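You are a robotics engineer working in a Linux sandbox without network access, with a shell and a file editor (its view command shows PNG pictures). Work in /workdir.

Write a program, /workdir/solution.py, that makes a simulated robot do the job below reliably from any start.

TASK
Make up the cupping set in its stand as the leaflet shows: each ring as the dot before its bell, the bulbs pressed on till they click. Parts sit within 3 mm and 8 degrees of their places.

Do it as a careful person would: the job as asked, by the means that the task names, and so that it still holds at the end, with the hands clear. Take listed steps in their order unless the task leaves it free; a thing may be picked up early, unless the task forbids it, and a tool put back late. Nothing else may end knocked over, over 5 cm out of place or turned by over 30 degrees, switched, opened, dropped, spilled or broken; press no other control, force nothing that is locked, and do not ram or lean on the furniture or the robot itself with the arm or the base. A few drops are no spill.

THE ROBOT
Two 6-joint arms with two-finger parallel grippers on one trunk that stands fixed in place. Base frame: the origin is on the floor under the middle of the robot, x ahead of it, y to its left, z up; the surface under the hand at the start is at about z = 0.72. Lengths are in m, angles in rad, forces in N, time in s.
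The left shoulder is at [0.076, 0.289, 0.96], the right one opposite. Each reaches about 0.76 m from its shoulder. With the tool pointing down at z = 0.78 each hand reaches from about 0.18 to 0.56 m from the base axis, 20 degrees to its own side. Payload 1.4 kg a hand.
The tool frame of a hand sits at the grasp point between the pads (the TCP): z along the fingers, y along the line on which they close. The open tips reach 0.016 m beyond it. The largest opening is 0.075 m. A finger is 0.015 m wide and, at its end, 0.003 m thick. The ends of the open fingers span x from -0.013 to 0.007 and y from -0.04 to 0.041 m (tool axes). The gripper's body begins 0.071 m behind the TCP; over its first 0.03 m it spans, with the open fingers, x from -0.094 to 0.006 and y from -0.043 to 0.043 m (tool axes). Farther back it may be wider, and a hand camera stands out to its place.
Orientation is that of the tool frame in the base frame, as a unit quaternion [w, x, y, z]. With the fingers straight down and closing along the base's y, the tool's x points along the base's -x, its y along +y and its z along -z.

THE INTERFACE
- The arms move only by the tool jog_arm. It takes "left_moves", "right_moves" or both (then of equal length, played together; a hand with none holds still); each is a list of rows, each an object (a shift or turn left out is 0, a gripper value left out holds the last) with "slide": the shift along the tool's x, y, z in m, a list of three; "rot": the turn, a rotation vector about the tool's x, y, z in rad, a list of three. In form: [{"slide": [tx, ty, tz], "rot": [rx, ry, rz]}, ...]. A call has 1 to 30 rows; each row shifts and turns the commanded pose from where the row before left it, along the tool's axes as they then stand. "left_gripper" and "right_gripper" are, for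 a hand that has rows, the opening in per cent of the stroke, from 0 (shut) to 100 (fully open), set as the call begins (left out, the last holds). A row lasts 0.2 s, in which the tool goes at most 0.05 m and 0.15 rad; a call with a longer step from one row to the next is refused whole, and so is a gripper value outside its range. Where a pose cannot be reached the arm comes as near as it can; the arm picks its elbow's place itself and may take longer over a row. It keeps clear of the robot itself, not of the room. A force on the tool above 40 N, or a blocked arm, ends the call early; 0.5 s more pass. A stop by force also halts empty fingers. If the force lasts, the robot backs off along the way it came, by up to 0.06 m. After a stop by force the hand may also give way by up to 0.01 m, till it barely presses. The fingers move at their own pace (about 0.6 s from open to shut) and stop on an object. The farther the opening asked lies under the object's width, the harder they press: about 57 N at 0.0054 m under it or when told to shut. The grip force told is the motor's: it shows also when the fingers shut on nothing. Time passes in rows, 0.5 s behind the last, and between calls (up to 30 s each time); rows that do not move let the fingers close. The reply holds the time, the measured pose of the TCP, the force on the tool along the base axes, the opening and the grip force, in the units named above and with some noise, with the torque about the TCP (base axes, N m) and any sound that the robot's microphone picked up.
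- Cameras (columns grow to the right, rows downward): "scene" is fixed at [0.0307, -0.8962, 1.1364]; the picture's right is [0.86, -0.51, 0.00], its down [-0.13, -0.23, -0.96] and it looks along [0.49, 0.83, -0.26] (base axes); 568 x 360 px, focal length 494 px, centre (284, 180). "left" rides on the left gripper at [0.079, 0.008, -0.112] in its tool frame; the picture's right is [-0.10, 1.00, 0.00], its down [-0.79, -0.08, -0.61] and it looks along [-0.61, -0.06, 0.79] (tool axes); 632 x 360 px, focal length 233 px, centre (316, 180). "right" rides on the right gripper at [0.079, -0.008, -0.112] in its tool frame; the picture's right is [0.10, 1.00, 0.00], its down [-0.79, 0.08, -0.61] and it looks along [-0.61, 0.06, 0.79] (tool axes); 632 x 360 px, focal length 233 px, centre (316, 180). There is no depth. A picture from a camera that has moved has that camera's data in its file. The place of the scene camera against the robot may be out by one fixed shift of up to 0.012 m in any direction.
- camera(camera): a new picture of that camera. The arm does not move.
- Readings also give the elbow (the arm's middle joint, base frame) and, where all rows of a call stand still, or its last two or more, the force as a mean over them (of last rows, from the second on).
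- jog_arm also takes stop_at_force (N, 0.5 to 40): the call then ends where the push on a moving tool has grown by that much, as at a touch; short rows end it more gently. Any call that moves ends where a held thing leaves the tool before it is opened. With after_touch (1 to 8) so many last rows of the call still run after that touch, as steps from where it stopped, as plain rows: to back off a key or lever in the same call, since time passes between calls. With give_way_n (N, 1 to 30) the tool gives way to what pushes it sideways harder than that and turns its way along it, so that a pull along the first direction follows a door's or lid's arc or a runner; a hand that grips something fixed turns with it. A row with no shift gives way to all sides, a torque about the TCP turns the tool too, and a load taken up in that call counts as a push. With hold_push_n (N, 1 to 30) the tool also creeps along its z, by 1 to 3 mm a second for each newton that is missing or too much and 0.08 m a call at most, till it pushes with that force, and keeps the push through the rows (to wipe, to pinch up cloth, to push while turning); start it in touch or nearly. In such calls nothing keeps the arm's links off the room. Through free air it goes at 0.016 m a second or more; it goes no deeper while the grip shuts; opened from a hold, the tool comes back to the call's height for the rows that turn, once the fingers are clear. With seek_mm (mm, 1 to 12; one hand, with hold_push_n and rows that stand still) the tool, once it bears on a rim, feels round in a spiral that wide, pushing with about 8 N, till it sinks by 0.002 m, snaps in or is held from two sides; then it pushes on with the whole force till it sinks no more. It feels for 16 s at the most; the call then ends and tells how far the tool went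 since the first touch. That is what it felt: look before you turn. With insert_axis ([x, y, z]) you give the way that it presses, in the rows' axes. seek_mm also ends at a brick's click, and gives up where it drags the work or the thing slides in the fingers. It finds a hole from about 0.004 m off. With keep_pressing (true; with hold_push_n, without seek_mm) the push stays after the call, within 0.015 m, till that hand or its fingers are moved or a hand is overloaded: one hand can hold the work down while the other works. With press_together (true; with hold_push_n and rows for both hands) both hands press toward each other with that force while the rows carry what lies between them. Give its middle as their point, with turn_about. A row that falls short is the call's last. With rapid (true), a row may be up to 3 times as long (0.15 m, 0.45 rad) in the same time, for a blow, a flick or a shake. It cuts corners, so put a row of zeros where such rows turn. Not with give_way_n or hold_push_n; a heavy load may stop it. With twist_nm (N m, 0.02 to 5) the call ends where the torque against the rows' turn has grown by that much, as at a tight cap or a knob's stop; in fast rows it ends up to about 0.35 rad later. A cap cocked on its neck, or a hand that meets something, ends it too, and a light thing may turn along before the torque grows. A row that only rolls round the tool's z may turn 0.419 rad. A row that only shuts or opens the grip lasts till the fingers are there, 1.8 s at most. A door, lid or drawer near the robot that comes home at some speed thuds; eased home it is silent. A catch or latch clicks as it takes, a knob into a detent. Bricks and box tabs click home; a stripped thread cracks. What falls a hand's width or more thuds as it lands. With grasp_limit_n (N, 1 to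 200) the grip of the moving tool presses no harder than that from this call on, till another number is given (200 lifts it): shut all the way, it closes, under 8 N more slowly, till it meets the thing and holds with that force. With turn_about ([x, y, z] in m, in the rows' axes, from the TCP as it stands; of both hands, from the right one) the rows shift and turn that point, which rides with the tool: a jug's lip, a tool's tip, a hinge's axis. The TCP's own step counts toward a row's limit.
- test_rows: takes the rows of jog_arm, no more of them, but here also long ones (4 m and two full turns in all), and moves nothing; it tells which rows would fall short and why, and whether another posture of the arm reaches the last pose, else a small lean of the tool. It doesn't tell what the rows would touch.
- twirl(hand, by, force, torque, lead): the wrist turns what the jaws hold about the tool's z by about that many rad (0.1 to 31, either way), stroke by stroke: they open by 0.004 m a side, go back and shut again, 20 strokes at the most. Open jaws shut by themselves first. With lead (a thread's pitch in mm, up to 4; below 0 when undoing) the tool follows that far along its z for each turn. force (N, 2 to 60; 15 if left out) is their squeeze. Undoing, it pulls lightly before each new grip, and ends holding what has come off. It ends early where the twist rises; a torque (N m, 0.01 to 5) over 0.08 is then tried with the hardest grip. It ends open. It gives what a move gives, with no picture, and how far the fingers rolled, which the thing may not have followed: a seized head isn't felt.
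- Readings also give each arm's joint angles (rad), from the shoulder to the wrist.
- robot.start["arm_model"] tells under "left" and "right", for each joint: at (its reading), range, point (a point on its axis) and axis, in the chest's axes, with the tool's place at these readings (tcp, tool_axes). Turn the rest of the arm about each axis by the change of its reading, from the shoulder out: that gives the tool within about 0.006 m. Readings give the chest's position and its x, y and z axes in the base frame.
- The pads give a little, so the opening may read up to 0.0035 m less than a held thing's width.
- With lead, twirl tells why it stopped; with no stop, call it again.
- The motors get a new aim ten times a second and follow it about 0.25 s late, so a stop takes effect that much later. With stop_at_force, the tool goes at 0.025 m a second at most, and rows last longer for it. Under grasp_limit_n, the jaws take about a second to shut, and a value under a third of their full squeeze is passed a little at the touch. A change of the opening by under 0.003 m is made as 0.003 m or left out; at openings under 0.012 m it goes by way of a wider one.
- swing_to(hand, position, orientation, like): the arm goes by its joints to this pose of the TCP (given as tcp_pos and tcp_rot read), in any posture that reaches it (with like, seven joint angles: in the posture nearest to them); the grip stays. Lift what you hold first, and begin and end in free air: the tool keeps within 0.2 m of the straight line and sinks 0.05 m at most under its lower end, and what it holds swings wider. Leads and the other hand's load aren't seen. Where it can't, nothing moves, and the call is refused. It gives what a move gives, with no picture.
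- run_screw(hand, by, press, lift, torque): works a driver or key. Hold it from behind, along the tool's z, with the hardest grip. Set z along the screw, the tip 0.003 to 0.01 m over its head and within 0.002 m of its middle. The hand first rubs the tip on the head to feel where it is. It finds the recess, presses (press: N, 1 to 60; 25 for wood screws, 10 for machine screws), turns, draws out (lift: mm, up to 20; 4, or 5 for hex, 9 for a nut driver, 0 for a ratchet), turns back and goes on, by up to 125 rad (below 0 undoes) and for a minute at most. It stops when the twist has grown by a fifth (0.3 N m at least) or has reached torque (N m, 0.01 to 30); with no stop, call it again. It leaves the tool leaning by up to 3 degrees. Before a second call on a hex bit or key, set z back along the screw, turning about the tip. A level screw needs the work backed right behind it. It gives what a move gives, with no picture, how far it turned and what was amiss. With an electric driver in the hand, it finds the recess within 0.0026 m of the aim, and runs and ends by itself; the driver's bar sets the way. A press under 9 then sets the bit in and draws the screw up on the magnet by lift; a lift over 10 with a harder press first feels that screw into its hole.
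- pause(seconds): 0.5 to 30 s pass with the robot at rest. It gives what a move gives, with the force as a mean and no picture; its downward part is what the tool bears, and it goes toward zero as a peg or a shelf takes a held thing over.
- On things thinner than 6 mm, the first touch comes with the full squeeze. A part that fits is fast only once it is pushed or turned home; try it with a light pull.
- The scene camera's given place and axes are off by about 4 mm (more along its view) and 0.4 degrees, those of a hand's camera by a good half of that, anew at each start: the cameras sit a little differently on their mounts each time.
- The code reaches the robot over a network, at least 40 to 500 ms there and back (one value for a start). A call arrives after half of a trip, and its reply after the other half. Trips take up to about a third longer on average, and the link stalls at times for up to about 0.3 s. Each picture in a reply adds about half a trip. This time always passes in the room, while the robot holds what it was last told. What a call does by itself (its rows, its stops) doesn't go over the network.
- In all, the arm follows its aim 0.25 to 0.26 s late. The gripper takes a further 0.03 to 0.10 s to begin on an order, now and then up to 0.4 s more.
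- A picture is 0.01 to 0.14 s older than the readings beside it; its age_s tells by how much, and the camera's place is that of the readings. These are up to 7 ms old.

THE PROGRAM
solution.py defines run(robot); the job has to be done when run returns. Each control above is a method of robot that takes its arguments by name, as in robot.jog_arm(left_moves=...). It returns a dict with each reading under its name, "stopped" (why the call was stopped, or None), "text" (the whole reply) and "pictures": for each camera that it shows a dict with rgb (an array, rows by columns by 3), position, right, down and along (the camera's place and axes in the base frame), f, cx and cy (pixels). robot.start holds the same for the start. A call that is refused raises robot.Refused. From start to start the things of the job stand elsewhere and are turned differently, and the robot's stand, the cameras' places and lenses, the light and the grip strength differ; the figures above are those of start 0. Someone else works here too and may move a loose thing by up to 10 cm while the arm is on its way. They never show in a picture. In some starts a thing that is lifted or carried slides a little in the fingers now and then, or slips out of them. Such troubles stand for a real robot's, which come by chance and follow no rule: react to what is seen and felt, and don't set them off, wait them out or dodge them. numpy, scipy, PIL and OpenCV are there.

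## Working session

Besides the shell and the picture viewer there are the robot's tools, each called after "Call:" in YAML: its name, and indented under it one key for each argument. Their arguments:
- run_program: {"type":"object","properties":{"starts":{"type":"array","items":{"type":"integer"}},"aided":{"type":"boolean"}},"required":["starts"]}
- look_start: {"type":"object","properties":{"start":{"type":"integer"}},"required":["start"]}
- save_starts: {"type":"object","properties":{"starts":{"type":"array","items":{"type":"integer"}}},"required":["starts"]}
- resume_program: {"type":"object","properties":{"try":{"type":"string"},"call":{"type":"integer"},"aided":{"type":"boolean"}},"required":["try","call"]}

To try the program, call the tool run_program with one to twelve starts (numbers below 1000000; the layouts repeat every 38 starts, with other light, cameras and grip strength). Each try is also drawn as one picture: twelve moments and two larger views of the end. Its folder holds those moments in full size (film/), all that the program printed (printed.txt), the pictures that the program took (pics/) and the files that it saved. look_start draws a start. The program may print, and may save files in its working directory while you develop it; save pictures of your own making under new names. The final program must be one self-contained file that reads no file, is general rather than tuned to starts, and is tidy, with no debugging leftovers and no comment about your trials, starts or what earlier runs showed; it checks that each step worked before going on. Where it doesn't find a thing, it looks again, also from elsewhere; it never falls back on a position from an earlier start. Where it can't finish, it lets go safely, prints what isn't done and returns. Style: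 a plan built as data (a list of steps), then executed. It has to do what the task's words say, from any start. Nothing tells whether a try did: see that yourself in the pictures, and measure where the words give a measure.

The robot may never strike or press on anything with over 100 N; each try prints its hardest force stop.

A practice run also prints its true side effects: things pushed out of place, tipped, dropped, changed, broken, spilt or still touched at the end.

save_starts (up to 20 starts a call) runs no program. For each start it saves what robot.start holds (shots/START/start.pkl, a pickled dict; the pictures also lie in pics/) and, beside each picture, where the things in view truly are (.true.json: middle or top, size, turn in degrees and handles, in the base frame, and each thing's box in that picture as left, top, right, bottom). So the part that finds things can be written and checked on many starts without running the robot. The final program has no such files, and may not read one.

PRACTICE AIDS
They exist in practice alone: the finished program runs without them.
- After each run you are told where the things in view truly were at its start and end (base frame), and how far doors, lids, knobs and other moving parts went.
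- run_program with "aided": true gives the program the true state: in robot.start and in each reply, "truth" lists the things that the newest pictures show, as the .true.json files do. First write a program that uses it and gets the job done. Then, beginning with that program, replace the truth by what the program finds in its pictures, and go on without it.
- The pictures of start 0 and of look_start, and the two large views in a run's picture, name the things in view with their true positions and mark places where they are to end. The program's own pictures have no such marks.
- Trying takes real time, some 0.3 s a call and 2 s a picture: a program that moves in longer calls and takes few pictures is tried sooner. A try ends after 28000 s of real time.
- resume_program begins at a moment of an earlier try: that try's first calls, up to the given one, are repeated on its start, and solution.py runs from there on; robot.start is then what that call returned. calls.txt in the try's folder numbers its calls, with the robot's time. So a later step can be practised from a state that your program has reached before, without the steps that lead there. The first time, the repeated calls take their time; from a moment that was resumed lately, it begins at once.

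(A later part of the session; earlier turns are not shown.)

Call:
run_program:
  starts: [130,131,132,133,134,135,136,137,138,139,140,141]

```text
start 130: the program ran to its end; ended at 1750 s after 903 calls; force stops 0; side effects: none; picture: runs/036_start130/film.png
truly, at the start (base frame, m): tiny cupping bell middle [0.487, 0.214, 0.733], turned -9.0 degrees; size ring middle [0.377, 0.179, 0.725], turned -2.0 degrees; small cupping bell middle [0.703, -0.025, 0.759], turned 108.0 degrees; size ring middle [0.329, -0.183, 0.725], turned 169.0 degrees; medium cupping bell middle [0.699, -0.257, 0.759], turned -1.0 degrees; size ring middle [0.413, -0.328, 0.733], turned -9.0 degrees; large cupping bell middle [0.528, -0.31, 0.759], turned -90.0 degrees; size ring middle [0.368, -0.101, 0.725], turned -41.0 degrees; glide oil bottle middle [0.705, -0.319, 0.771], turned 128.0 degrees; jade mushroom middle [0.645, 0.092, 0.753], turned 42.0 degrees; suction bulb middle [0.504, 0.089, 0.744], turned -179.0 degrees; suction bulb middle [0.442, 0.002, 0.744], turned 164.0 degrees; suction bulb middle [0.452, -0.255, 0.751], turned -90.0 degrees; suction bulb middle [0.485, -0.389, 0.739], turned -101.0 degrees; purple face towel middle [0.5, 0.326, 0.743], its own corners [[0.428, 0.404, 0.728], [0.422, 0.247, 0.739], [0.564, 0.255, 0.753], [0.516, 0.382, 0.763]], 29% lying open; white towel dish middle [0.5, 0.325, 0.74], turned -90.0 degrees
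truly, at the end (base frame, m): tiny cupping bell middle [0.534, -0.002, 0.775], turned 106.0 degrees; size ring middle [0.534, -0.002, 0.788], turned -9.0 degrees; small cupping bell middle [0.536, -0.062, 0.775], turned 105.0 degrees; size ring middle [0.536, -0.062, 0.788], turned 57.0 degrees; medium cupping bell middle [0.536, -0.131, 0.775], turned 16.0 degrees; size ring middle [0.536, -0.132, 0.789], turned -76.0 degrees; large cupping bell middle [0.536, -0.206, 0.775], turned -48.0 degrees; size ring middle [0.536, -0.206, 0.789], turned 14.0 degrees; glide oil bottle middle [0.601, -0.04, 0.779], turned 150.0 degrees; jade mushroom middle [0.603, -0.17, 0.761], turned -10.0 degrees; suction bulb middle [0.534, -0.002, 0.818], turned 123.0 degrees; suction bulb middle [0.536, -0.131, 0.818], turned -179.0 degrees; suction bulb middle [0.536, -0.206, 0.818], turned -90.0 degrees; suction bulb middle [0.536, -0.062, 0.818], turned -73.0 degrees; yellow toner plug middle [0.442, -0.434, 0.726], turned 89.0 degrees; purple toner plug middle [0.442, -0.477, 0.726], turned 90.0 degrees
setback: the fingers don't get round the bulb

start 131: the program ran to its end; ended at 1060 s after 649 calls; force stops 0; side effects: none; picture: runs/036_start131/film.png
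truly, at the start (base frame, m): tiny cupping bell middle [0.493, 0.219, 0.759], turned 47.0 degrees; size ring middle [0.319, 0.149, 0.725], turned -135.0 degrees; small cupping bell middle [0.623, 0.135, 0.759], turned -80.0 degrees; size ring middle [0.311, -0.127, 0.725], turned -51.0 degrees; medium cupping bell middle [0.635, -0.019, 0.759], turned -17.0 degrees; size ring middle [0.286, -0.048, 0.725], turned -177.0 degrees; large cupping bell middle [0.513, -0.218, 0.759], turned 3.0 degrees; size ring middle [0.261, -0.152, 0.725], turned 64.0 degrees; glide oil bottle middle [0.578, -0.216, 0.771], turned 160.0 degrees; jade mushroom middle [0.625, 0.074, 0.753], turned -168.0 degrees; suction bulb middle [0.308, 0.271, 0.736], turned -99.0 degrees; suction bulb middle [0.299, 0.049, 0.736], turned -120.0 degrees; suction bulb middle [0.402, -0.155, 0.751], turned -90.0 degrees; suction bulb middle [0.39, -0.317, 0.739], turned -13.0 degrees; yellow toner plug middle [0.392, -0.335, 0.726], turned 90.0 degrees; purple toner plug middle [0.392, -0.377, 0.726], turned 90.0 degrees
truly, at the end (base frame, m): tiny cupping bell middle [0.487, 0.098, 0.775], turned 26.0 degrees; size ring middle [0.487, 0.099, 0.788], turned -59.0 degrees; small cupping bell middle [0.486, 0.038, 0.775], turned -74.0 degrees; size ring middle [0.486, 0.038, 0.788], turned -7.0 degrees; medium cupping bell middle [0.487, -0.031, 0.775], turned -3.0 degrees; size ring middle [0.486, -0.031, 0.789], turned 55.0 degrees; large cupping bell middle [0.486, -0.106, 0.775], turned 18.0 degrees; size ring middle [0.486, -0.105, 0.789], turned -33.0 degrees; glide oil bottle middle [0.552, 0.06, 0.779], turned -170.0 degrees; jade mushroom middle [0.554, -0.07, 0.761], turned 170.0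 degrees; suction bulb middle [0.486, 0.038, 0.818], turned 175.0 degrees; suction bulb middle [0.487, 0.098, 0.818], turned 47.0 degrees; suction bulb middle [0.486, -0.106, 0.818], turned -89.0 degrees; suction bulb middle [0.487, -0.031, 0.818], turned -59.0 degrees; red toner plug middle [0.392, -0.419, 0.726], turned 90.0 degrees; purple toner plug middle [0.392, -0.377, 0.726], turned 90.0 degrees

start 132: the program ran to its end; ended at 1444 s after 809 calls; force stops 0; side effects: none; picture: runs/036_start132/film.png
truly, at the start (base frame, m): tiny cupping bell middle [0.461, -0.033, 0.76], turned 83.0 degrees; size ring middle [0.416, 0.019, 0.733], turned 139.0 degrees; small cupping bell middle [0.677, 0.1, 0.759], turned -42.0 degrees; size ring middle [0.352, -0.169, 0.725], turned -89.0 degrees; medium cupping bell middle [0.605, -0.26, 0.759], turned -90.0 degrees; size ring middle [0.378, -0.101, 0.725], turned -172.0 degrees; large cupping bell middle [0.528, -0.26, 0.759], turned -90.0 degrees; size ring middle [0.321, -0.233, 0.725], turned 16.0 degrees; glide oil bottle middle [0.663, -0.267, 0.771], turned 83.0 degrees; jade mushroom middle [0.669, -0.061, 0.753], turned 60.0 degrees; suction bulb middle [0.353, -0.024, 0.736], turned -67.0 degrees; suction bulb middle [0.35, 0.132, 0.736], turned -42.0 degrees; suction bulb middle [0.452, -0.205, 0.751], turned -90.0 degrees; suction bulb middle [0.452, -0.275, 0.751], turned -90.0 degrees; purple face towel middle [0.5, 0.376, 0.743], its own corners [[0.428, 0.454, 0.728], [0.422, 0.297, 0.739], [0.564, 0.305, 0.753], [0.516, 0.432, 0.763]], 29% lying open; white towel dish middle [0.5, 0.375, 0.74], turned -90.0 degrees
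truly, at the end (base frame, m): tiny cupping bell middle [0.536, 0.047, 0.775], turned 121.0 degrees; size ring middle [0.536, 0.047, 0.788], turned -29.0 degrees; small cupping bell middle [0.537, -0.014, 0.775], turned -28.0 degrees; size ring middle [0.537, -0.014, 0.788], turned 154.0 degrees; medium cupping bell middle [0.536, -0.082, 0.775], turned -71.0 degrees; size ring middle [0.535, -0.082, 0.789], turned 65.0 degrees; large cupping bell middle [0.536, -0.156, 0.775], turned -74.0 degrees; size ring middle [0.535, -0.156, 0.789], turned -80.0 degrees; glide oil bottle middle [0.602, 0.011, 0.779], turned 105.0 degrees; jade mushroom middle [0.603, -0.12, 0.761], turned 52.0 degrees; suction bulb middle [0.537, -0.014, 0.818], turned -175.0 degrees; suction bulb middle [0.536, 0.047, 0.818], turned 78.0 degrees; suction bulb middle [0.536, -0.082, 0.818], turned -82.0 degrees; suction bulb middle [0.536, -0.156, 0.818], turned -74.0 degrees; purple toner plug middle [0.442, -0.427, 0.726], turned 90.0 degrees; yellow toner plug middle [0.442, -0.384, 0.726], turned 90.0 degrees
setback: the tiny bell doesn't go in

start 133: the program ran to its end; ended at 1498 s after 784 calls; force stops 0; side effects: none; picture: runs/036_start133/film.png
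truly, at the start (base frame, m): tiny cupping bell middle [0.512, 0.18, 0.759], turned 68.0 degrees; size ring middle [0.362, 0.136, 0.725], turned -158.0 degrees; small cupping bell middle [0.702, 0.028, 0.759], turned -36.0 degrees; size ring middle [0.397, -0.032, 0.729], turned 28.0 degrees; medium cupping bell middle [0.682, -0.05, 0.759], turned 14.0 degrees; size ring middle [0.417, -0.338, 0.725], turned -107.0 degrees; large cupping bell middle [0.528, -0.26, 0.759], turned -90.0 degrees; size ring middle [0.318, -0.061, 0.725], turned 50.0 degrees; glide oil bottle middle [0.682, -0.137, 0.771], turned -73.0 degrees; jade mushroom middle [0.702, 0.089, 0.753], turned -176.0 degrees; suction bulb middle [0.478, 0.239, 0.736], turned -20.0 degrees; suction bulb middle [0.454, 0.039, 0.744], turned 123.0 degrees; suction bulb middle [0.452, -0.205, 0.751], turned -90.0 degrees; suction bulb middle [0.499, -0.332, 0.736], turned 18.0 degrees; cupping stand middle [0.56, -0.06, 0.74], turned -90.0 degrees; parts board middle [0.565, -0.06, 0.73], turned -90.0 degrees
truly, at the end (base frame, m): tiny cupping bell middle [0.536, 0.047, 0.775], turned 55.0 degrees; size ring middle [0.536, 0.047, 0.788], turned -35.0 degrees; small cupping bell middle [0.536, -0.014, 0.775], turned -76.0 degrees; size ring middle [0.536, -0.014, 0.788], turned 171.0 degrees; medium cupping bell middle [0.536, -0.082, 0.775], turned 23.0 degrees; size ring middle [0.536, -0.082, 0.789], turned 173.0 degrees; large cupping bell middle [0.536, -0.157, 0.775], turned -80.0 degrees; size ring middle [0.536, -0.157, 0.789], turned -60.0 degrees; glide oil bottle middle [0.602, 0.01, 0.779], turned -59.0 degrees; jade mushroom middle [0.603, -0.12, 0.761], turned -168.0 degrees; suction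 bulb middle [0.536, 0.047, 0.818], turned 107.0 degrees; suction bulb middle [0.536, -0.014, 0.818], turned 174.0 degrees; suction bulb middle [0.536, -0.157, 0.818], turned -83.0 degrees; suction bulb middle [0.536, -0.082, 0.818], turned 147.0 degrees; yellow toner plug middle [0.442, -0.384, 0.726], turned 90.0 degrees; purple toner plug middle [0.442, -0.427, 0.726], turned 90.0 degrees
setback: the small bell has been moved

start 134: the program ran to its end; ended at 1545 s after 849 calls; force stops 0; side effects: none; picture: runs/036_start134/film.png
truly, at the start (base frame, m): tiny cupping bell middle [0.53, 0.211, 0.759], turned 109.0 degrees; size ring middle [0.347, 0.263, 0.725], turned 158.0 degrees; small cupping bell middle [0.597, 0.24, 0.759], turned -90.0 degrees; size ring middle [0.356, -0.077, 0.725], turned 129.0 degrees; medium cupping bell middle [0.688, 0.076, 0.759], turned 148.0 degrees; size ring middle [0.404, -0.122, 0.73], turned -70.0 degrees; large cupping bell middle [0.535, -0.193, 0.759], turned 178.0 degrees; size ring middle [0.383, -0.248, 0.725], turned -77.0 degrees; glide oil bottle middle [0.699, -0.11, 0.771], turned 171.0 degrees; jade mushroom middle [0.69, 0.174, 0.753], turned -57.0 degrees; suction bulb middle [0.475, 0.182, 0.747], turned -10.0 degrees; suction bulb middle [0.424, 0.116, 0.744], turned -52.0 degrees; suction bulb middle [0.452, -0.105, 0.751], turned -90.0 degrees; suction bulb middle [0.454, -0.262, 0.736], turned -173.0 degrees; purple face towel middle [0.5, 0.476, 0.743], its own corners [[0.428, 0.554, 0.728], [0.422, 0.397, 0.739], [0.564, 0.405, 0.753], [0.516, 0.532, 0.763]], 29% lying open; white towel dish middle [0.5, 0.475, 0.74], turned -90.0 degrees
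truly, at the end (base frame, m): tiny cupping bell middle [0.54, 0.147, 0.775], turned 95.0 degrees; size ring middle [0.54, 0.147, 0.788], turned 60.0 degrees; small cupping bell middle [0.539, 0.088, 0.775], turned -44.0 degrees; size ring middle [0.539, 0.087, 0.788], turned 119.0 degrees; medium cupping bell middle [0.537, 0.02, 0.775], turned 134.0 degrees; size ring middle [0.537, 0.02, 0.789], turned 55.0 degrees; large cupping bell middle [0.537, -0.058, 0.775], turned -166.0 degrees; size ring middle [0.536, -0.057, 0.789], turned -162.0 degrees; glide oil bottle middle [0.606, 0.109, 0.779], turned -168.0 degrees; jade mushroom middle [0.603, -0.022, 0.761], turned -58.0 degrees; suction bulb middle [0.54, 0.147, 0.818], turned 151.0 degrees; suction bulb middle [0.539, 0.088, 0.818], turned 108.0 degrees; suction bulb middle [0.537, 0.02, 0.818], turned -67.0 degrees; suction bulb middle [0.537, -0.058, 0.818], turned 63.0 degrees; orange toner plug middle [0.442, -0.412, 0.726], turned 90.0 degrees; blue toner plug middle [0.442, -0.454, 0.726], turned 90.0 degrees
setback: the small bell has been moved

start 135: the program ran to its end; ended at 1140 s after 666 calls; force stops 0; side effects: none; picture: runs/036_start135/film.png
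truly, at the start (base frame, m): tiny cupping bell middle [0.481, 0.118, 0.759], turned 63.0 degrees; size ring middle [0.404, 0.155, 0.733], turned -74.0 degrees; small cupping bell middle [0.649, 0.047, 0.759], turned 142.0 degrees; size ring middle [0.295, -0.341, 0.725], turned -139.0 degrees; medium cupping bell middle [0.634, -0.238, 0.759], turned -2.0 degrees; size ring middle [0.323, -0.136, 0.725], turned 5.0 degrees; large cupping bell middle [0.478, -0.26, 0.759], turned -90.0 degrees; size ring middle [0.273, -0.232, 0.725], turned 6.0 degrees; glide oil bottle middle [0.643, -0.155, 0.771], turned 110.0 degrees; jade mushroom middle [0.626, -0.03, 0.753], turned 169.0 degrees; suction bulb middle [0.304, 0.189, 0.736], turned 158.0 degrees; suction bulb middle [0.385, -0.011, 0.744], turned -180.0 degrees; suction bulb middle [0.408, -0.248, 0.744], turned 139.0 degrees; suction bulb middle [0.441, -0.35, 0.736], turned -168.0 degrees; yellow toner plug middle [0.392, -0.384, 0.726], turned 90.0 degrees; purple face towel middle [0.45, 0.376, 0.743], its own corners [[0.378, 0.454, 0.728], [0.372, 0.297, 0.739], [0.514, 0.305, 0.753], [0.466, 0.432, 0.763]], 29% lying open
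truly, at the end (base frame, m): tiny cupping bell middle [0.485, 0.048, 0.775], turned 54.0 degrees; size ring middle [0.485, 0.048, 0.788], turned -172.0 degrees; small cupping bell middle [0.486, -0.013, 0.775], turned 153.0 degrees; size ring middle [0.485, -0.013, 0.788], turned -161.0 degrees; medium cupping bell middle [0.486, -0.081, 0.775], turned 28.0 degrees; size ring middle [0.486, -0.082, 0.789], turned 64.0 degrees; large cupping bell middle [0.487, -0.156, 0.775], turned -82.0 degrees; size ring middle [0.487, -0.155, 0.789], turned -48.0 degrees; glide oil bottle middle [0.552, 0.009, 0.779], turned 124.0 degrees; jade mushroom middle [0.552, -0.12, 0.761], turned 146.0 degrees; suction bulb middle [0.487, -0.156, 0.818], turned 158.0 degrees; suction bulb middle [0.486, -0.013, 0.818], turned -157.0 degrees; suction bulb middle [0.485, 0.048, 0.818], turned -116.0 degrees; suction bulb middle [0.486, -0.081, 0.818], turned -126.0 degrees; purple toner plug middle [0.392, -0.427, 0.726], turned 90.0 degrees; yellow toner plug middle [0.392, -0.384, 0.726], turned 90.0 degrees

start 136: the program ran to its end; ended at 1017 s after 710 calls; force stops 0; side effects: none; picture: runs/036_start136/film.png
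truly, at the start (base frame, m): tiny cupping bell middle [0.329, 0.143, 0.751], turned -90.0 degrees; size ring middle [0.433, 0.268, 0.733], turned -166.0 degrees; small cupping bell middle [0.547, 0.29, 0.759], turned -90.0 degrees; size ring middle [0.286, 0.033, 0.725], turned 41.0 degrees; medium cupping bell middle [0.634, 0.22, 0.759], turned -51.0 degrees; size ring middle [0.295, -0.086, 0.725], turned 179.0 degrees; large cupping bell middle [0.481, -0.15, 0.759], turned 125.0 degrees; size ring middle [0.383, 0.024, 0.733], turned 105.0 degrees; glide oil bottle middle [0.617, -0.069, 0.771], turned 142.0 degrees; jade mushroom middle [0.641, 0.138, 0.753], turned -130.0 degrees; suction bulb middle [0.296, 0.277, 0.736], turned 138.0 degrees; suction bulb middle [0.373, 0.324, 0.744], turned 57.0 degrees; suction bulb middle [0.402, -0.055, 0.751], turned -90.0 degrees; suction bulb middle [0.402, -0.125, 0.751], turned -90.0 degrees; purple face towel middle [0.45, 0.526, 0.743], its own corners [[0.378, 0.604, 0.728], [0.372, 0.447, 0.739], [0.514, 0.455, 0.753], [0.466, 0.582, 0.763]], 29% lying open; white towel dish middle [0.45, 0.525, 0.74], turned -90.0 degrees
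truly, at the end (base frame, m): tiny cupping bell middle [0.483, 0.199, 0.775], turned -81.0 degrees; size ring middle [0.483, 0.199, 0.788], turned -172.0 degrees; small cupping bell middle [0.484, 0.139, 0.775], turned -76.0 degrees; size ring middle [0.484, 0.139, 0.788], turned 53.0 degrees; medium cupping bell middle [0.485, 0.07, 0.775], turned -50.0 degrees; size ring middle [0.484, 0.07, 0.789], turned 135.0 degrees; large cupping bell middle [0.486, -0.006, 0.775], turned 141.0 degrees; size ring middle [0.486, -0.006, 0.789], turned -65.0 degrees; glide oil bottle middle [0.55, 0.162, 0.779], turned 165.0 degrees; jade mushroom middle [0.552, 0.032, 0.761], turned -145.0 degrees; suction bulb middle [0.484, 0.139, 0.818], turned 178.0 degrees; suction bulb middle [0.483, 0.199, 0.818], turned 154.0 degrees; suction bulb middle [0.485, 0.07, 0.818], turned -67.0 degrees; suction bulb middle [0.486, -0.006, 0.818], turned -82.0 degrees; blue toner plug middle [0.392, -0.404, 0.726], turned 90.0 degrees; green toner plug middle [0.392, -0.447, 0.726], turned 90.0 degrees

start 137: the program ran to its end; ended at 1129 s after 675 calls; force stops 0; side effects: none; picture: runs/036_start137/film.png
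truly, at the start (base frame, m): tiny cupping bell middle [0.52, 0.256, 0.733], turned -5.0 degrees; size ring middle [0.308, 0.158, 0.725], turned -75.0 degrees; small cupping bell middle [0.547, 0.14, 0.759], turned -90.0 degrees; size ring middle [0.356, -0.026, 0.731], turned -77.0 degrees; medium cupping bell middle [0.581, -0.263, 0.759], turned -173.0 degrees; size ring middle [0.314, -0.133, 0.725], turned 173.0 degrees; large cupping bell middle [0.473, -0.29, 0.759], turned -179.0 degrees; size ring middle [0.316, -0.307, 0.725], turned -119.0 degrees; glide oil bottle middle [0.62, -0.095, 0.771], turned 34.0 degrees; jade mushroom middle [0.653, -0.021, 0.753], turned -169.0 degrees; suction bulb middle [0.299, -0.004, 0.736], turned 163.0 degrees; suction bulb middle [0.438, 0.182, 0.744], turned -148.0 degrees; suction bulb middle [0.402, -0.205, 0.751], turned -90.0 degrees; suction bulb middle [0.402, -0.275, 0.751], turned -90.0 degrees; yellow toner plug middle [0.392, -0.384, 0.726], turned 90.0 degrees; cupping stand middle [0.51, -0.06, 0.74], turned -90.0 degrees
truly, at the end (base frame, m): tiny cupping bell middle [0.487, 0.047, 0.775], turned -177.0 degrees; size ring middle [0.487, 0.047, 0.788], turned -180.0 degrees; small cupping bell middle [0.487, -0.013, 0.775], turned -112.0 degrees; size ring middle [0.488, -0.013, 0.788], turned 165.0 degrees; medium cupping bell middle [0.487, -0.081, 0.775], turned -151.0 degrees; size ring middle [0.486, -0.081, 0.789], turned -145.0 degrees; large cupping bell middle [0.485, -0.157, 0.775], turned -165.0 degrees; size ring middle [0.484, -0.156, 0.789], turned -129.0 degrees; glide oil bottle middle [0.554, 0.009, 0.779], turned 49.0 degrees; jade mushroom middle [0.553, -0.121, 0.761], turned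 -176.0 degrees; suction bulb middle [0.487, 0.047, 0.818], turned -137.0 degrees; suction bulb middle [0.487, -0.013, 0.818], turned -164.0 degrees; suction bulb middle [0.485, -0.157, 0.818], turned -91.0 degrees; suction bulb middle [0.487, -0.081, 0.818], turned -52.0 degrees; yellow toner plug middle [0.392, -0.384, 0.726], turned 90.0 degrees; purple toner plug middle [0.392, -0.427, 0.726], turned 90.0 degrees

start 138: the program ran to its end; ended at 1647 s after 784 calls; force stops 0; side effects: none; picture: runs/036_start138/film.png
truly, at the start (base frame, m): tiny cupping bell middle [0.515, 0.405, 0.734], turned -16.0 degrees; size ring middle [0.43, 0.199, 0.733], turned -132.0 degrees; small cupping bell middle [0.693, 0.142, 0.759], turned 59.0 degrees; size ring middle [0.412, 0.058, 0.733], turned 87.0 degrees; medium cupping bell middle [0.605, -0.11, 0.759], turned -90.0 degrees; size ring middle [0.329, 0.109, 0.725], turned -8.0 degrees; large cupping bell middle [0.528, -0.11, 0.759], turned -90.0 degrees; size ring middle [0.362, 0.036, 0.725], turned -179.0 degrees; glide oil bottle middle [0.703, -0.128, 0.771], turned 16.0 degrees; jade mushroom middle [0.7, 0.044, 0.753], turned 76.0 degrees; suction bulb middle [0.363, 0.19, 0.736], turned 18.0 degrees; suction bulb middle [0.361, 0.351, 0.736], turned 112.0 degrees; suction bulb middle [0.452, -0.055, 0.751], turned -90.0 degrees; suction bulb middle [0.455, -0.204, 0.736], turned -114.0 degrees; yellow toner plug middle [0.442, -0.234, 0.726], turned 90.0 degrees; purple toner plug middle [0.442, -0.277, 0.726], turned 90.0 degrees
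truly, at the end (base frame, m): tiny cupping bell middle [0.537, 0.198, 0.775], turned -123.0 degrees; size ring middle [0.537, 0.198, 0.788], turned 167.0 degrees; small cupping bell middle [0.537, 0.137, 0.775], turned 91.0 degrees; size ring middle [0.536, 0.137, 0.788], turned 5.0 degrees; medium cupping bell middle [0.537, 0.069, 0.775], turned -89.0 degrees; size ring middle [0.536, 0.069, 0.789], turned -116.0 degrees; large cupping bell middle [0.537, -0.006, 0.775], turned -80.0 degrees; size ring middle [0.537, -0.006, 0.789], turned 112.0 degrees; glide oil bottle middle [0.604, 0.16, 0.779], turned 38.0 degrees; jade mushroom middle [0.604, 0.029, 0.761], turned -20.0 degrees; suction bulb middle [0.537, 0.198, 0.818], turned 107.0 degrees; suction bulb middle [0.537, 0.137, 0.818], turned 153.0 degrees; suction bulb middle [0.537, 0.069, 0.818], turned -76.0 degrees; suction bulb middle [0.537, -0.006, 0.818], turned -108.0 degrees; orange toner plug middle [0.442, -0.362, 0.726], turned 90.0 degrees; green toner plug middle [0.442, -0.447, 0.726], turned 90.0 degrees
setback: the mushroom has been moved

start 139: the program ran to its end; ended at 1165 s after 740 calls; force stops 0; side effects: none; picture: runs/036_start139/film.png
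truly, at the start (base frame, m): tiny cupping bell middle [0.477, 0.155, 0.759], turned -53.0 degrees; size ring middle [0.382, 0.063, 0.733], turned -22.0 degrees; small cupping bell middle [0.646, -0.065, 0.759], turned -43.0 degrees; size ring middle [0.308, -0.301, 0.725], turned 155.0 degrees; medium cupping bell middle [0.567, -0.246, 0.759], turned 85.0 degrees; size ring middle [0.271, -0.215, 0.725], turned 176.0 degrees; large cupping bell middle [0.478, -0.26, 0.759], turned -90.0 degrees; size ring middle [0.311, -0.107, 0.725], turned -94.0 degrees; glide oil bottle middle [0.64, -0.178, 0.771], turned 94.0 degrees; jade mushroom middle [0.643, 0.084, 0.753], turned 114.0 degrees; suction bulb middle [0.318, 0.014, 0.736], turned -1.0 degrees; suction bulb middle [0.394, 0.247, 0.736], turned 77.0 degrees; suction bulb middle [0.406, -0.162, 0.744], turned -36.0 degrees; suction bulb middle [0.427, -0.336, 0.736], turned -37.0 degrees; yellow toner plug middle [0.392, -0.384, 0.726], turned 90.0 degrees; purple toner plug middle [0.392, -0.427, 0.726], turned 90.0 degrees
truly, at the end (base frame, m): tiny cupping bell middle [0.486, 0.048, 0.775], turned -57.0 degrees; size ring middle [0.486, 0.048, 0.788], turned -87.0 degrees; small cupping bell middle [0.486, -0.012, 0.775], turned -27.0 degrees; size ring middle [0.486, -0.012, 0.788], turned 81.0 degrees; medium cupping bell middle [0.486, -0.081, 0.775], turned 78.0 degrees; size ring middle [0.486, -0.081, 0.789], turned 63.0 degrees; large cupping bell middle [0.486, -0.156, 0.775], turned -76.0 degrees; size ring middle [0.486, -0.157, 0.789], turned -147.0 degrees; glide oil bottle middle [0.553, 0.01, 0.779], turned 117.0 degrees; jade mushroom middle [0.552, -0.12, 0.761], turned 76.0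 degrees; suction bulb middle [0.486, -0.081, 0.818], turned -125.0 degrees; suction bulb middle [0.486, -0.012, 0.818], turned 119.0 degrees; suction bulb middle [0.486, 0.048, 0.818], turned 91.0 degrees; suction bulb middle [0.486, -0.156, 0.818], turned -59.0 degrees; purple toner plug middle [0.392, -0.427, 0.726], turned 90.0 degrees; yellow toner plug middle [0.392, -0.384, 0.726], turned 90.0 degrees
setback: the medium bell has been moved

start 140: the program ran to its end; ended at 1277 s after 718 calls; force stops 0; side effects: none; picture: runs/036_start140/film.png
truly, at the start (base frame, m): tiny cupping bell middle [0.545, 0.136, 0.759], turned -154.0 degrees; size ring middle [0.493, 0.197, 0.725], turned -132.0 degrees; small cupping bell middle [0.672, 0.059, 0.759], turned 144.0 degrees; size ring middle [0.313, -0.203, 0.725], turned -11.0 degrees; medium cupping bell middle [0.652, -0.329, 0.759], turned 170.0 degrees; size ring middle [0.418, -0.14, 0.733], turned -86.0 degrees; large cupping bell middle [0.531, -0.346, 0.759], turned 90.0 degrees; size ring middle [0.379, -0.199, 0.725], turned -150.0 degrees; glide oil bottle middle [0.682, -0.171, 0.771], turned -133.0 degrees; jade mushroom middle [0.685, -0.097, 0.753], turned -121.0 degrees; suction bulb middle [0.406, -0.039, 0.742], turned 167.0 degrees; suction bulb middle [0.376, 0.143, 0.736], turned 39.0 degrees; suction bulb middle [0.452, -0.255, 0.751], turned -90.0 degrees; suction bulb middle [0.474, -0.299, 0.744], turned 57.0 degrees; purple face towel middle [0.5, 0.326, 0.743], its own corners [[0.428, 0.404, 0.728], [0.422, 0.247, 0.739], [0.564, 0.255, 0.753], [0.516, 0.382, 0.763]], 29% lying open; white towel dish middle [0.5, 0.325, 0.74], turned -90.0 degrees
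truly, at the end (base frame, m): tiny cupping bell middle [0.534, -0.005, 0.775], turned -166.0 degrees; size ring middle [0.534, -0.005, 0.788], turned -156.0 degrees; small cupping bell middle [0.535, -0.065, 0.775], turned 142.0 degrees; size ring middle [0.535, -0.065, 0.788], turned 110.0 degrees; medium cupping bell middle [0.533, -0.133, 0.775], turned -176.0 degrees; size ring middle [0.533, -0.133, 0.789], turned 16.0 degrees; large cupping bell middle [0.532, -0.209, 0.775], turned 104.0 degrees; size ring middle [0.532, -0.209, 0.789], turned -76.0 degrees; glide oil bottle middle [0.6, -0.042, 0.779], turned -119.0 degrees; jade mushroom middle [0.599, -0.173, 0.761], turned -128.0 degrees; suction bulb middle [0.534, -0.005, 0.818], turned -160.0 degrees; suction bulb middle [0.535, -0.065, 0.818], turned -124.0 degrees; suction bulb middle [0.532, -0.209, 0.818], turned -24.0 degrees; suction bulb middle [0.533, -0.133, 0.818], turned 151.0 degrees; yellow toner plug middle [0.442, -0.434, 0.726], turned 90.0 degrees; purple toner plug middle [0.442, -0.477, 0.726], turned 90.0 degrees

start 141: the program ran to its end; ended at 1359 s after 857 calls; force stops 0; side effects: none; picture: runs/036_start141/film.png
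truly, at the start (base frame, m): tiny cupping bell middle [0.525, 0.24, 0.759], turned -90.0 degrees; size ring middle [0.363, 0.085, 0.725], turned -12.0 degrees; small cupping bell middle [0.674, 0.183, 0.759], turned 123.0 degrees; size ring middle [0.413, 0.064, 0.733], turned 58.0 degrees; medium cupping bell middle [0.684, 0.091, 0.759], turned 62.0 degrees; size ring middle [0.323, -0.111, 0.725], turned 105.0 degrees; large cupping bell middle [0.551, -0.205, 0.759], turned 177.0 degrees; size ring middle [0.414, -0.043, 0.733], turned 67.0 degrees; glide oil bottle middle [0.679, -0.025, 0.771], turned -8.0 degrees; jade mushroom middle [0.646, 0.251, 0.753], turned 96.0 degrees; suction bulb middle [0.371, 0.272, 0.736], turned 140.0 degrees; suction bulb middle [0.422, 0.348, 0.736], turned -134.0 degrees; suction bulb middle [0.447, -0.244, 0.736], turned -135.0 degrees; suction bulb middle [0.468, -0.163, 0.744], turned 159.0 degrees; yellow toner plug middle [0.442, -0.284, 0.726], turned 90.0 degrees; cupping stand middle [0.56, 0.04, 0.74], turned -90.0 degrees
truly, at the end (base frame, m): tiny cupping bell middle [0.537, 0.149, 0.775], turned -113.0 degrees; size ring middle [0.537, 0.149, 0.788], turned 94.0 degrees; small cupping bell middle [0.536, 0.088, 0.775], turned 131.0 degrees; size ring middle [0.536, 0.088, 0.788], turned 39.0 degrees; medium cupping bell middle [0.535, 0.018, 0.775], turned 42.0 degrees; size ring middle [0.535, 0.017, 0.789], turned 131.0 degrees; large cupping bell middle [0.535, -0.057, 0.775], turned -163.0 degrees; size ring middle [0.534, -0.057, 0.789], turned -109.0 degrees; glide oil bottle middle [0.603, 0.109, 0.779], turned 7.0 degrees; jade mushroom middle [0.601, -0.021, 0.761], turned 43.0 degrees; suction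 bulb middle [0.536, 0.088, 0.818], turned 154.0 degrees; suction bulb middle [0.537, 0.149, 0.818], turned 138.0 degrees; suction bulb middle [0.535, -0.057, 0.818], turned -119.0 degrees; suction bulb middle [0.535, 0.018, 0.818], turned -127.0 degrees; orange toner plug middle [0.442, -0.412, 0.726], turned 90.0 degrees; red toner plug middle [0.442, -0.369, 0.726], turned 90.0 degrees
setback: the mushroom doesn't go in
```

```bash
cd /workdir; cat z1.py; python z1.py 036 130 131 132 133 && cp tmp/a.png tmp/r1.png; python z1.py 036 134 135 136 137 && cp tmp/a.png tmp/r2.png; python z1.py 036 138 139 140 141 && cp tmp/a.png tmp/r3.png
```

```text
import sys,glob,json,os
import numpy as np, cv2
from PIL import Image, ImageDraw
run=sys.argv[1]; starts=sys.argv[2:]
tiles=[]
for s in starts:
    fs=sorted(glob.glob(f'runs/{run}_start{s}/pics/*.png'), key=lambda f:int(os.path.basename(f).split('_')[0]))[-2:]
    for f in fs:
        im=np.array(Image.open(f).convert('RGB')).astype(float)
        r,g,b=im[...,0]+5,im[...,1]+5,im[...,2]+5
        m=((np.log(r/g)>.3)&(np.log(g/b)<.12)&(r>90)).astype(np.uint8)
        m=cv2.morphologyEx(m,cv2.MORPH_OPEN,np.ones((9,9),np.uint8))
        ys,xs=np.nonzero(m)
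        cx,cy=(np.median(xs),np.median(ys)) if len(xs) else (316,120)
        x0=int(np.clip(cx-150,0,632-300)); y0=int(np.clip(cy-110,0,360-170))
        t=Image.open(f).convert('RGB').crop((x0,y0,x0+300,y0+170)).resize((660,374),Image.LANCZOS)
        ImageDraw.Draw(t).text((4,4),s+' '+os.path.basename(f),fill=(255,0,0))
        tiles.append(t)
W=Image.new('RGB',(1320,374*((len(tiles)+1)//2)))
for k,t in enumerate(tiles): W.paste(t,(660*(k%2),374*(k//2)))
W.save('tmp/a.png')
```

View /workdir/tmp/r1.png

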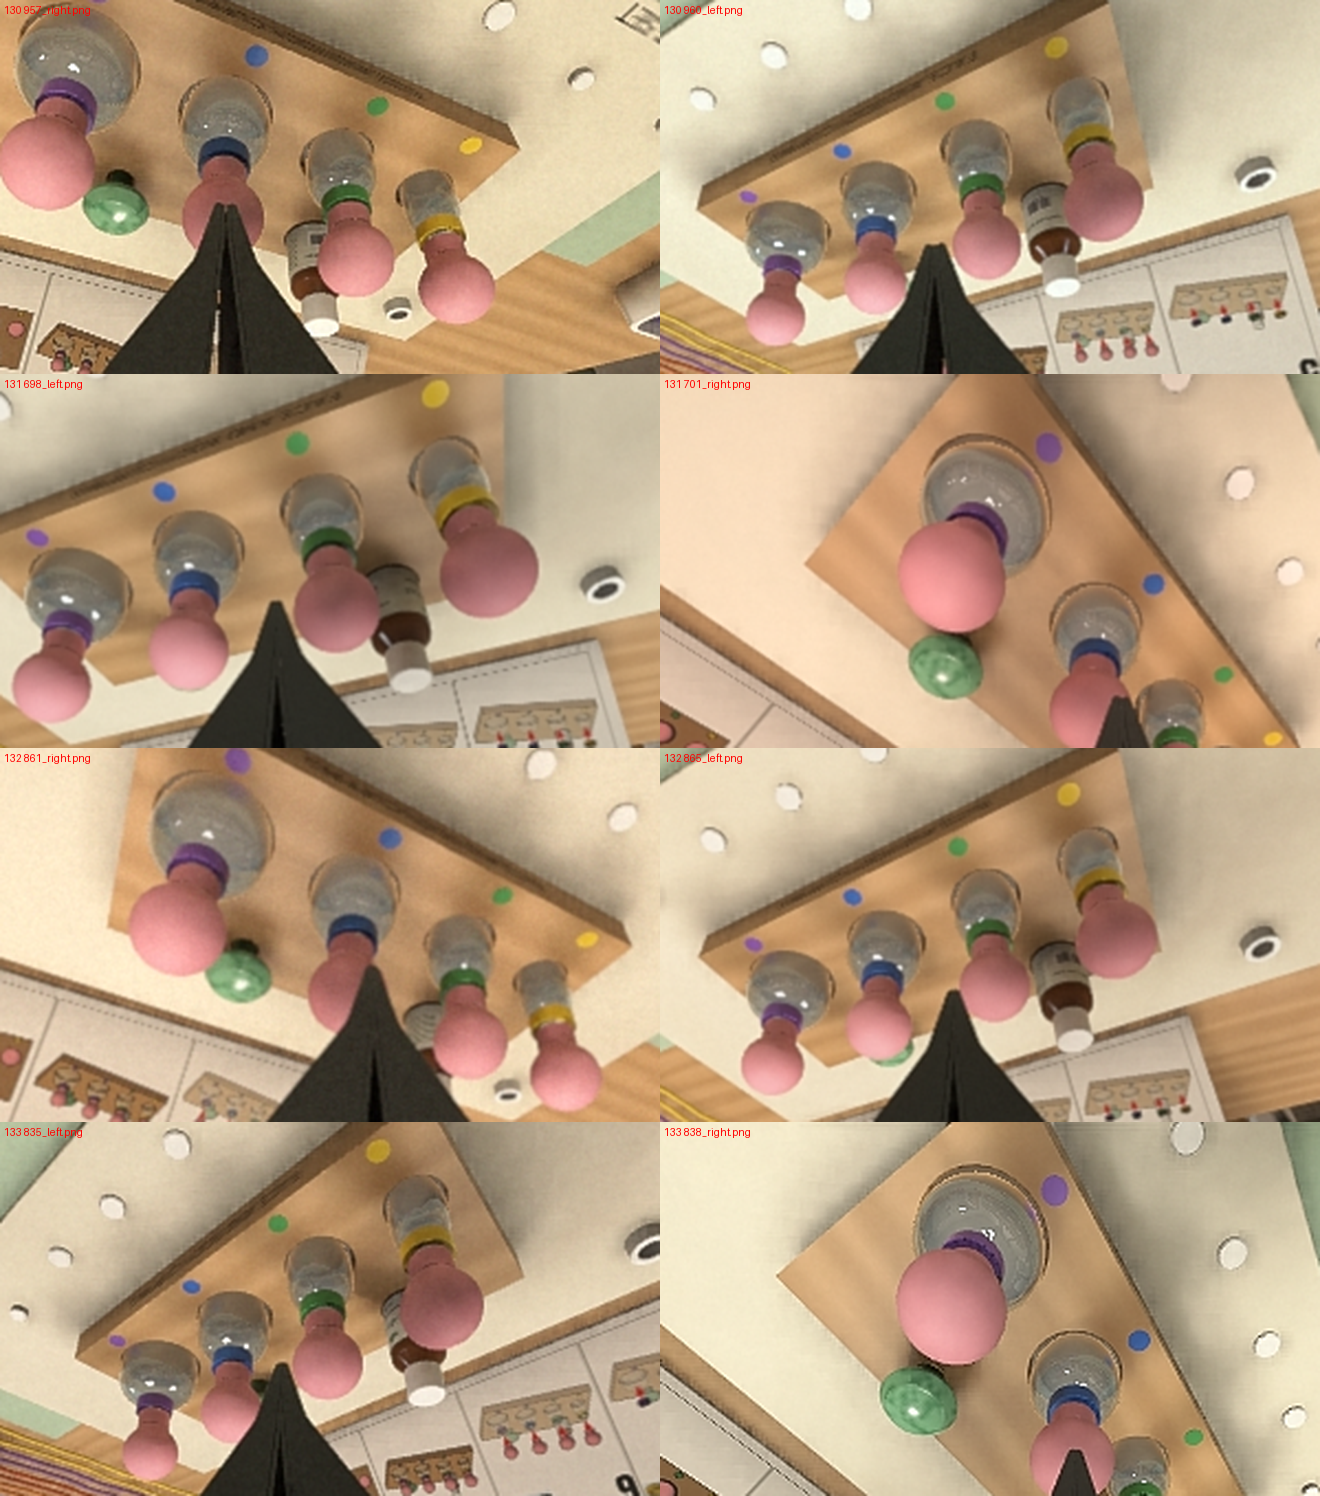

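View /workdir/tmp/r2.png

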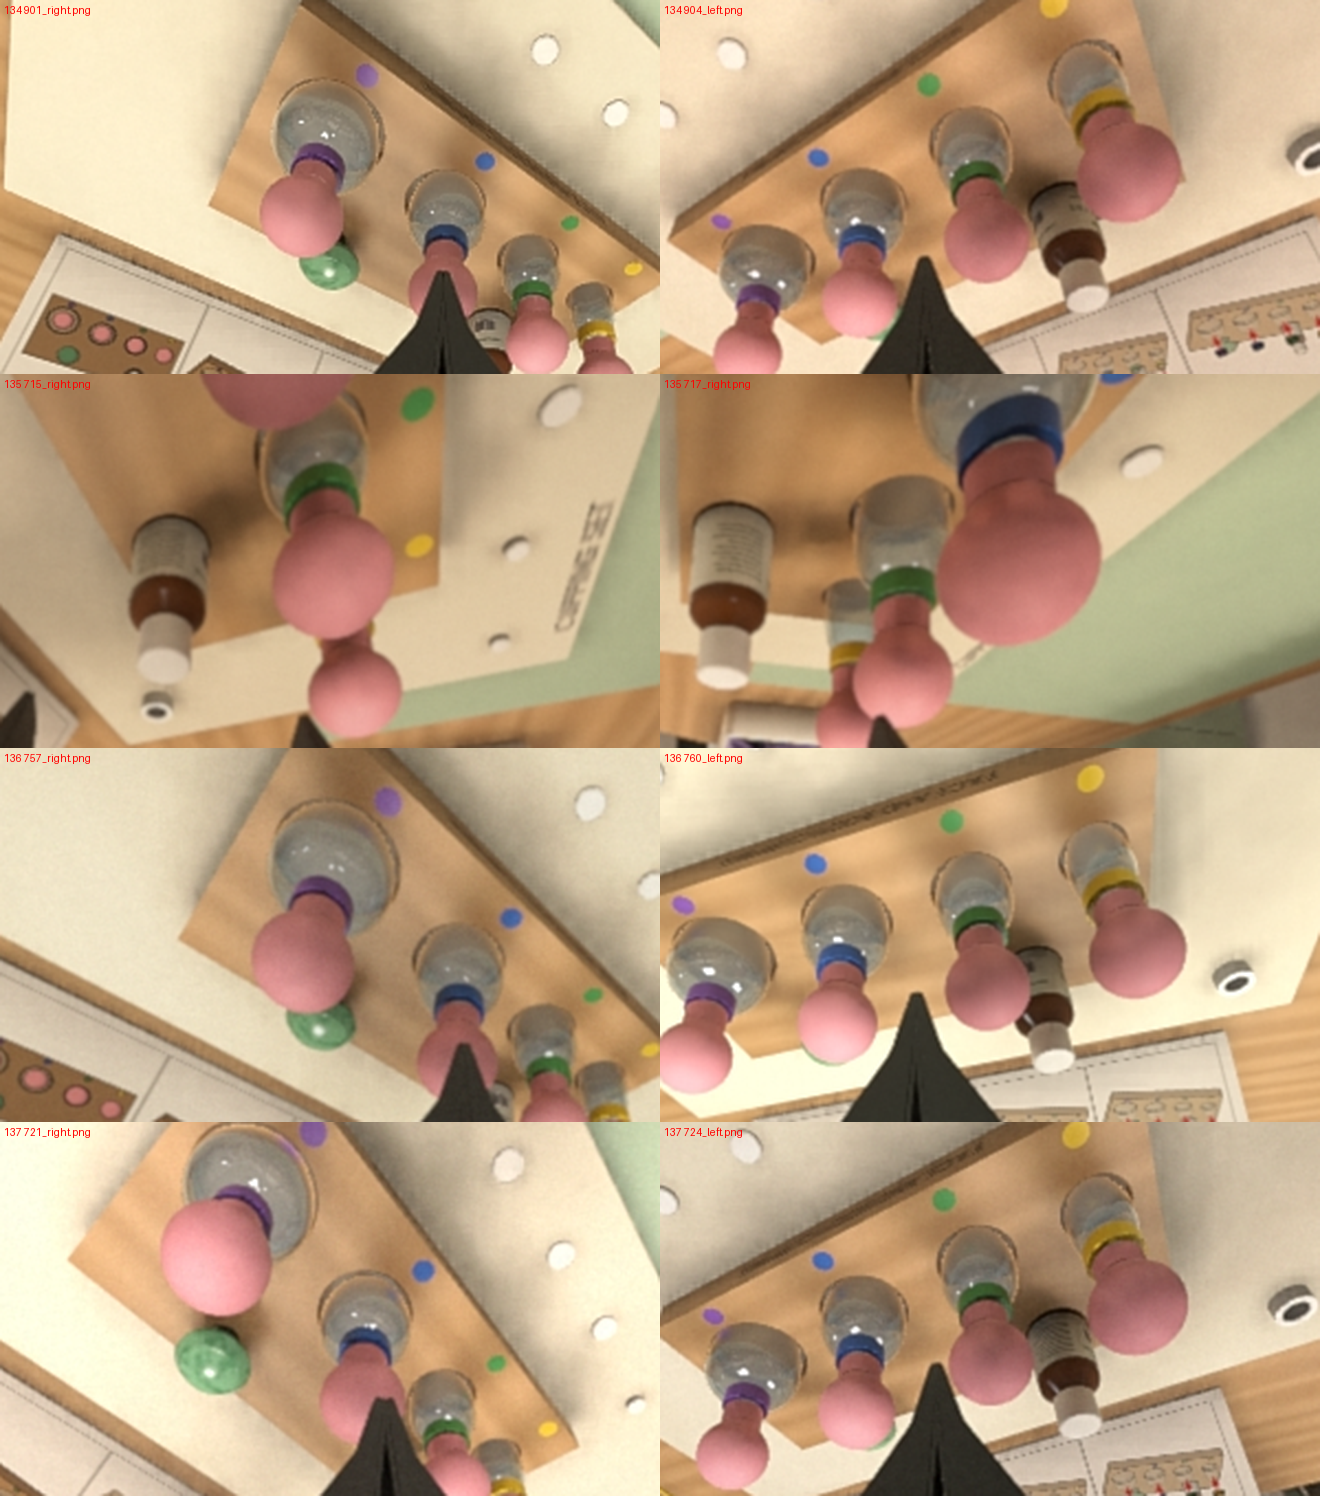

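View /workdir/tmp/r3.png

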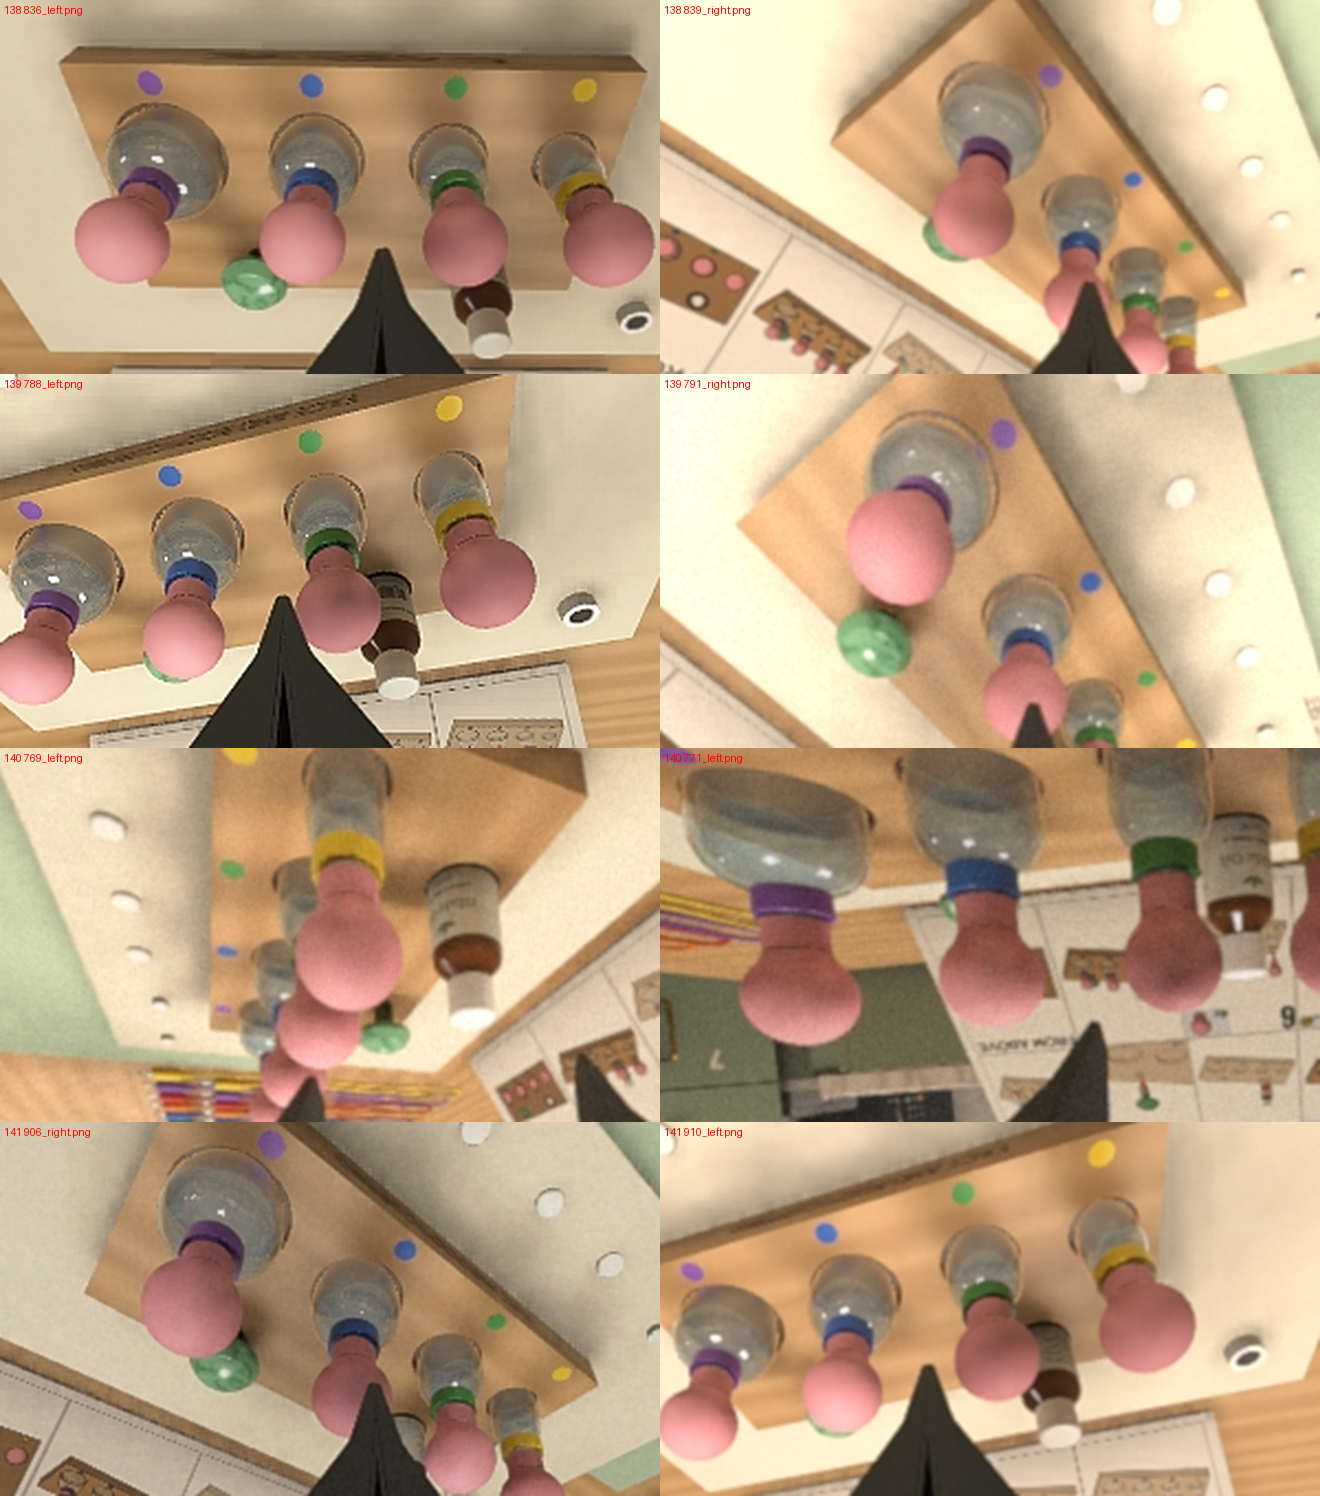

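```bash
cd /workdir && cat sv.py; python sv.py 036_start130 036_start132 036_start141 036_start133 036_start134 036_start138 036_start139
```

```text
"""sv.py RUN.. : call ranges of the surveys in an unaided run"""
import sys
for run in sys.argv[1:]:
    L=[l.split() for l in open(f'runs/{run}/calls.txt')]
    cams=[(int(l[0]),float(l[1])) for l in L if l[3]=='camera']
    out=[];cur=[]
    for a,b in zip(cams,cams[1:]):
        if b[1]-a[1]>3.2 and b[0]-a[0]<=4: cur.append(b)
        else:
            if len(cur)>=9: out.append((cur[0],cur[-1]))
            cur=[]
    if len(cur)>=9: out.append((cur[0],cur[-1]))
    print(run,out)
036_start130 [((5, 12.8), (42, 137.8)), ((81, 216.9), (106, 258.3)), ((652, 1272.6), (681, 1357.9))]
036_start132 [((5, 14.5), (36, 122.7)), ((275, 487.3), (302, 577.4))]
036_start141 [((5, 12.8), (22, 61.1)), ((219, 376.9), (245, 464.6))]
036_start133 [((5, 13.7), (36, 133.7)), ((165, 353.7), (201, 482.0))]
036_start134 [((5, 14.0), (36, 131.7)), ((178, 360.2), (214, 479.3))]
036_start138 [((5, 14.2), (42, 146.3)), ((124, 324.9), (176, 505.9)), ((357, 836.4), (380, 889.0))]
036_start139 [((5, 12.2), (33, 114.2)), ((230, 380.5), (269, 496.6))]
```

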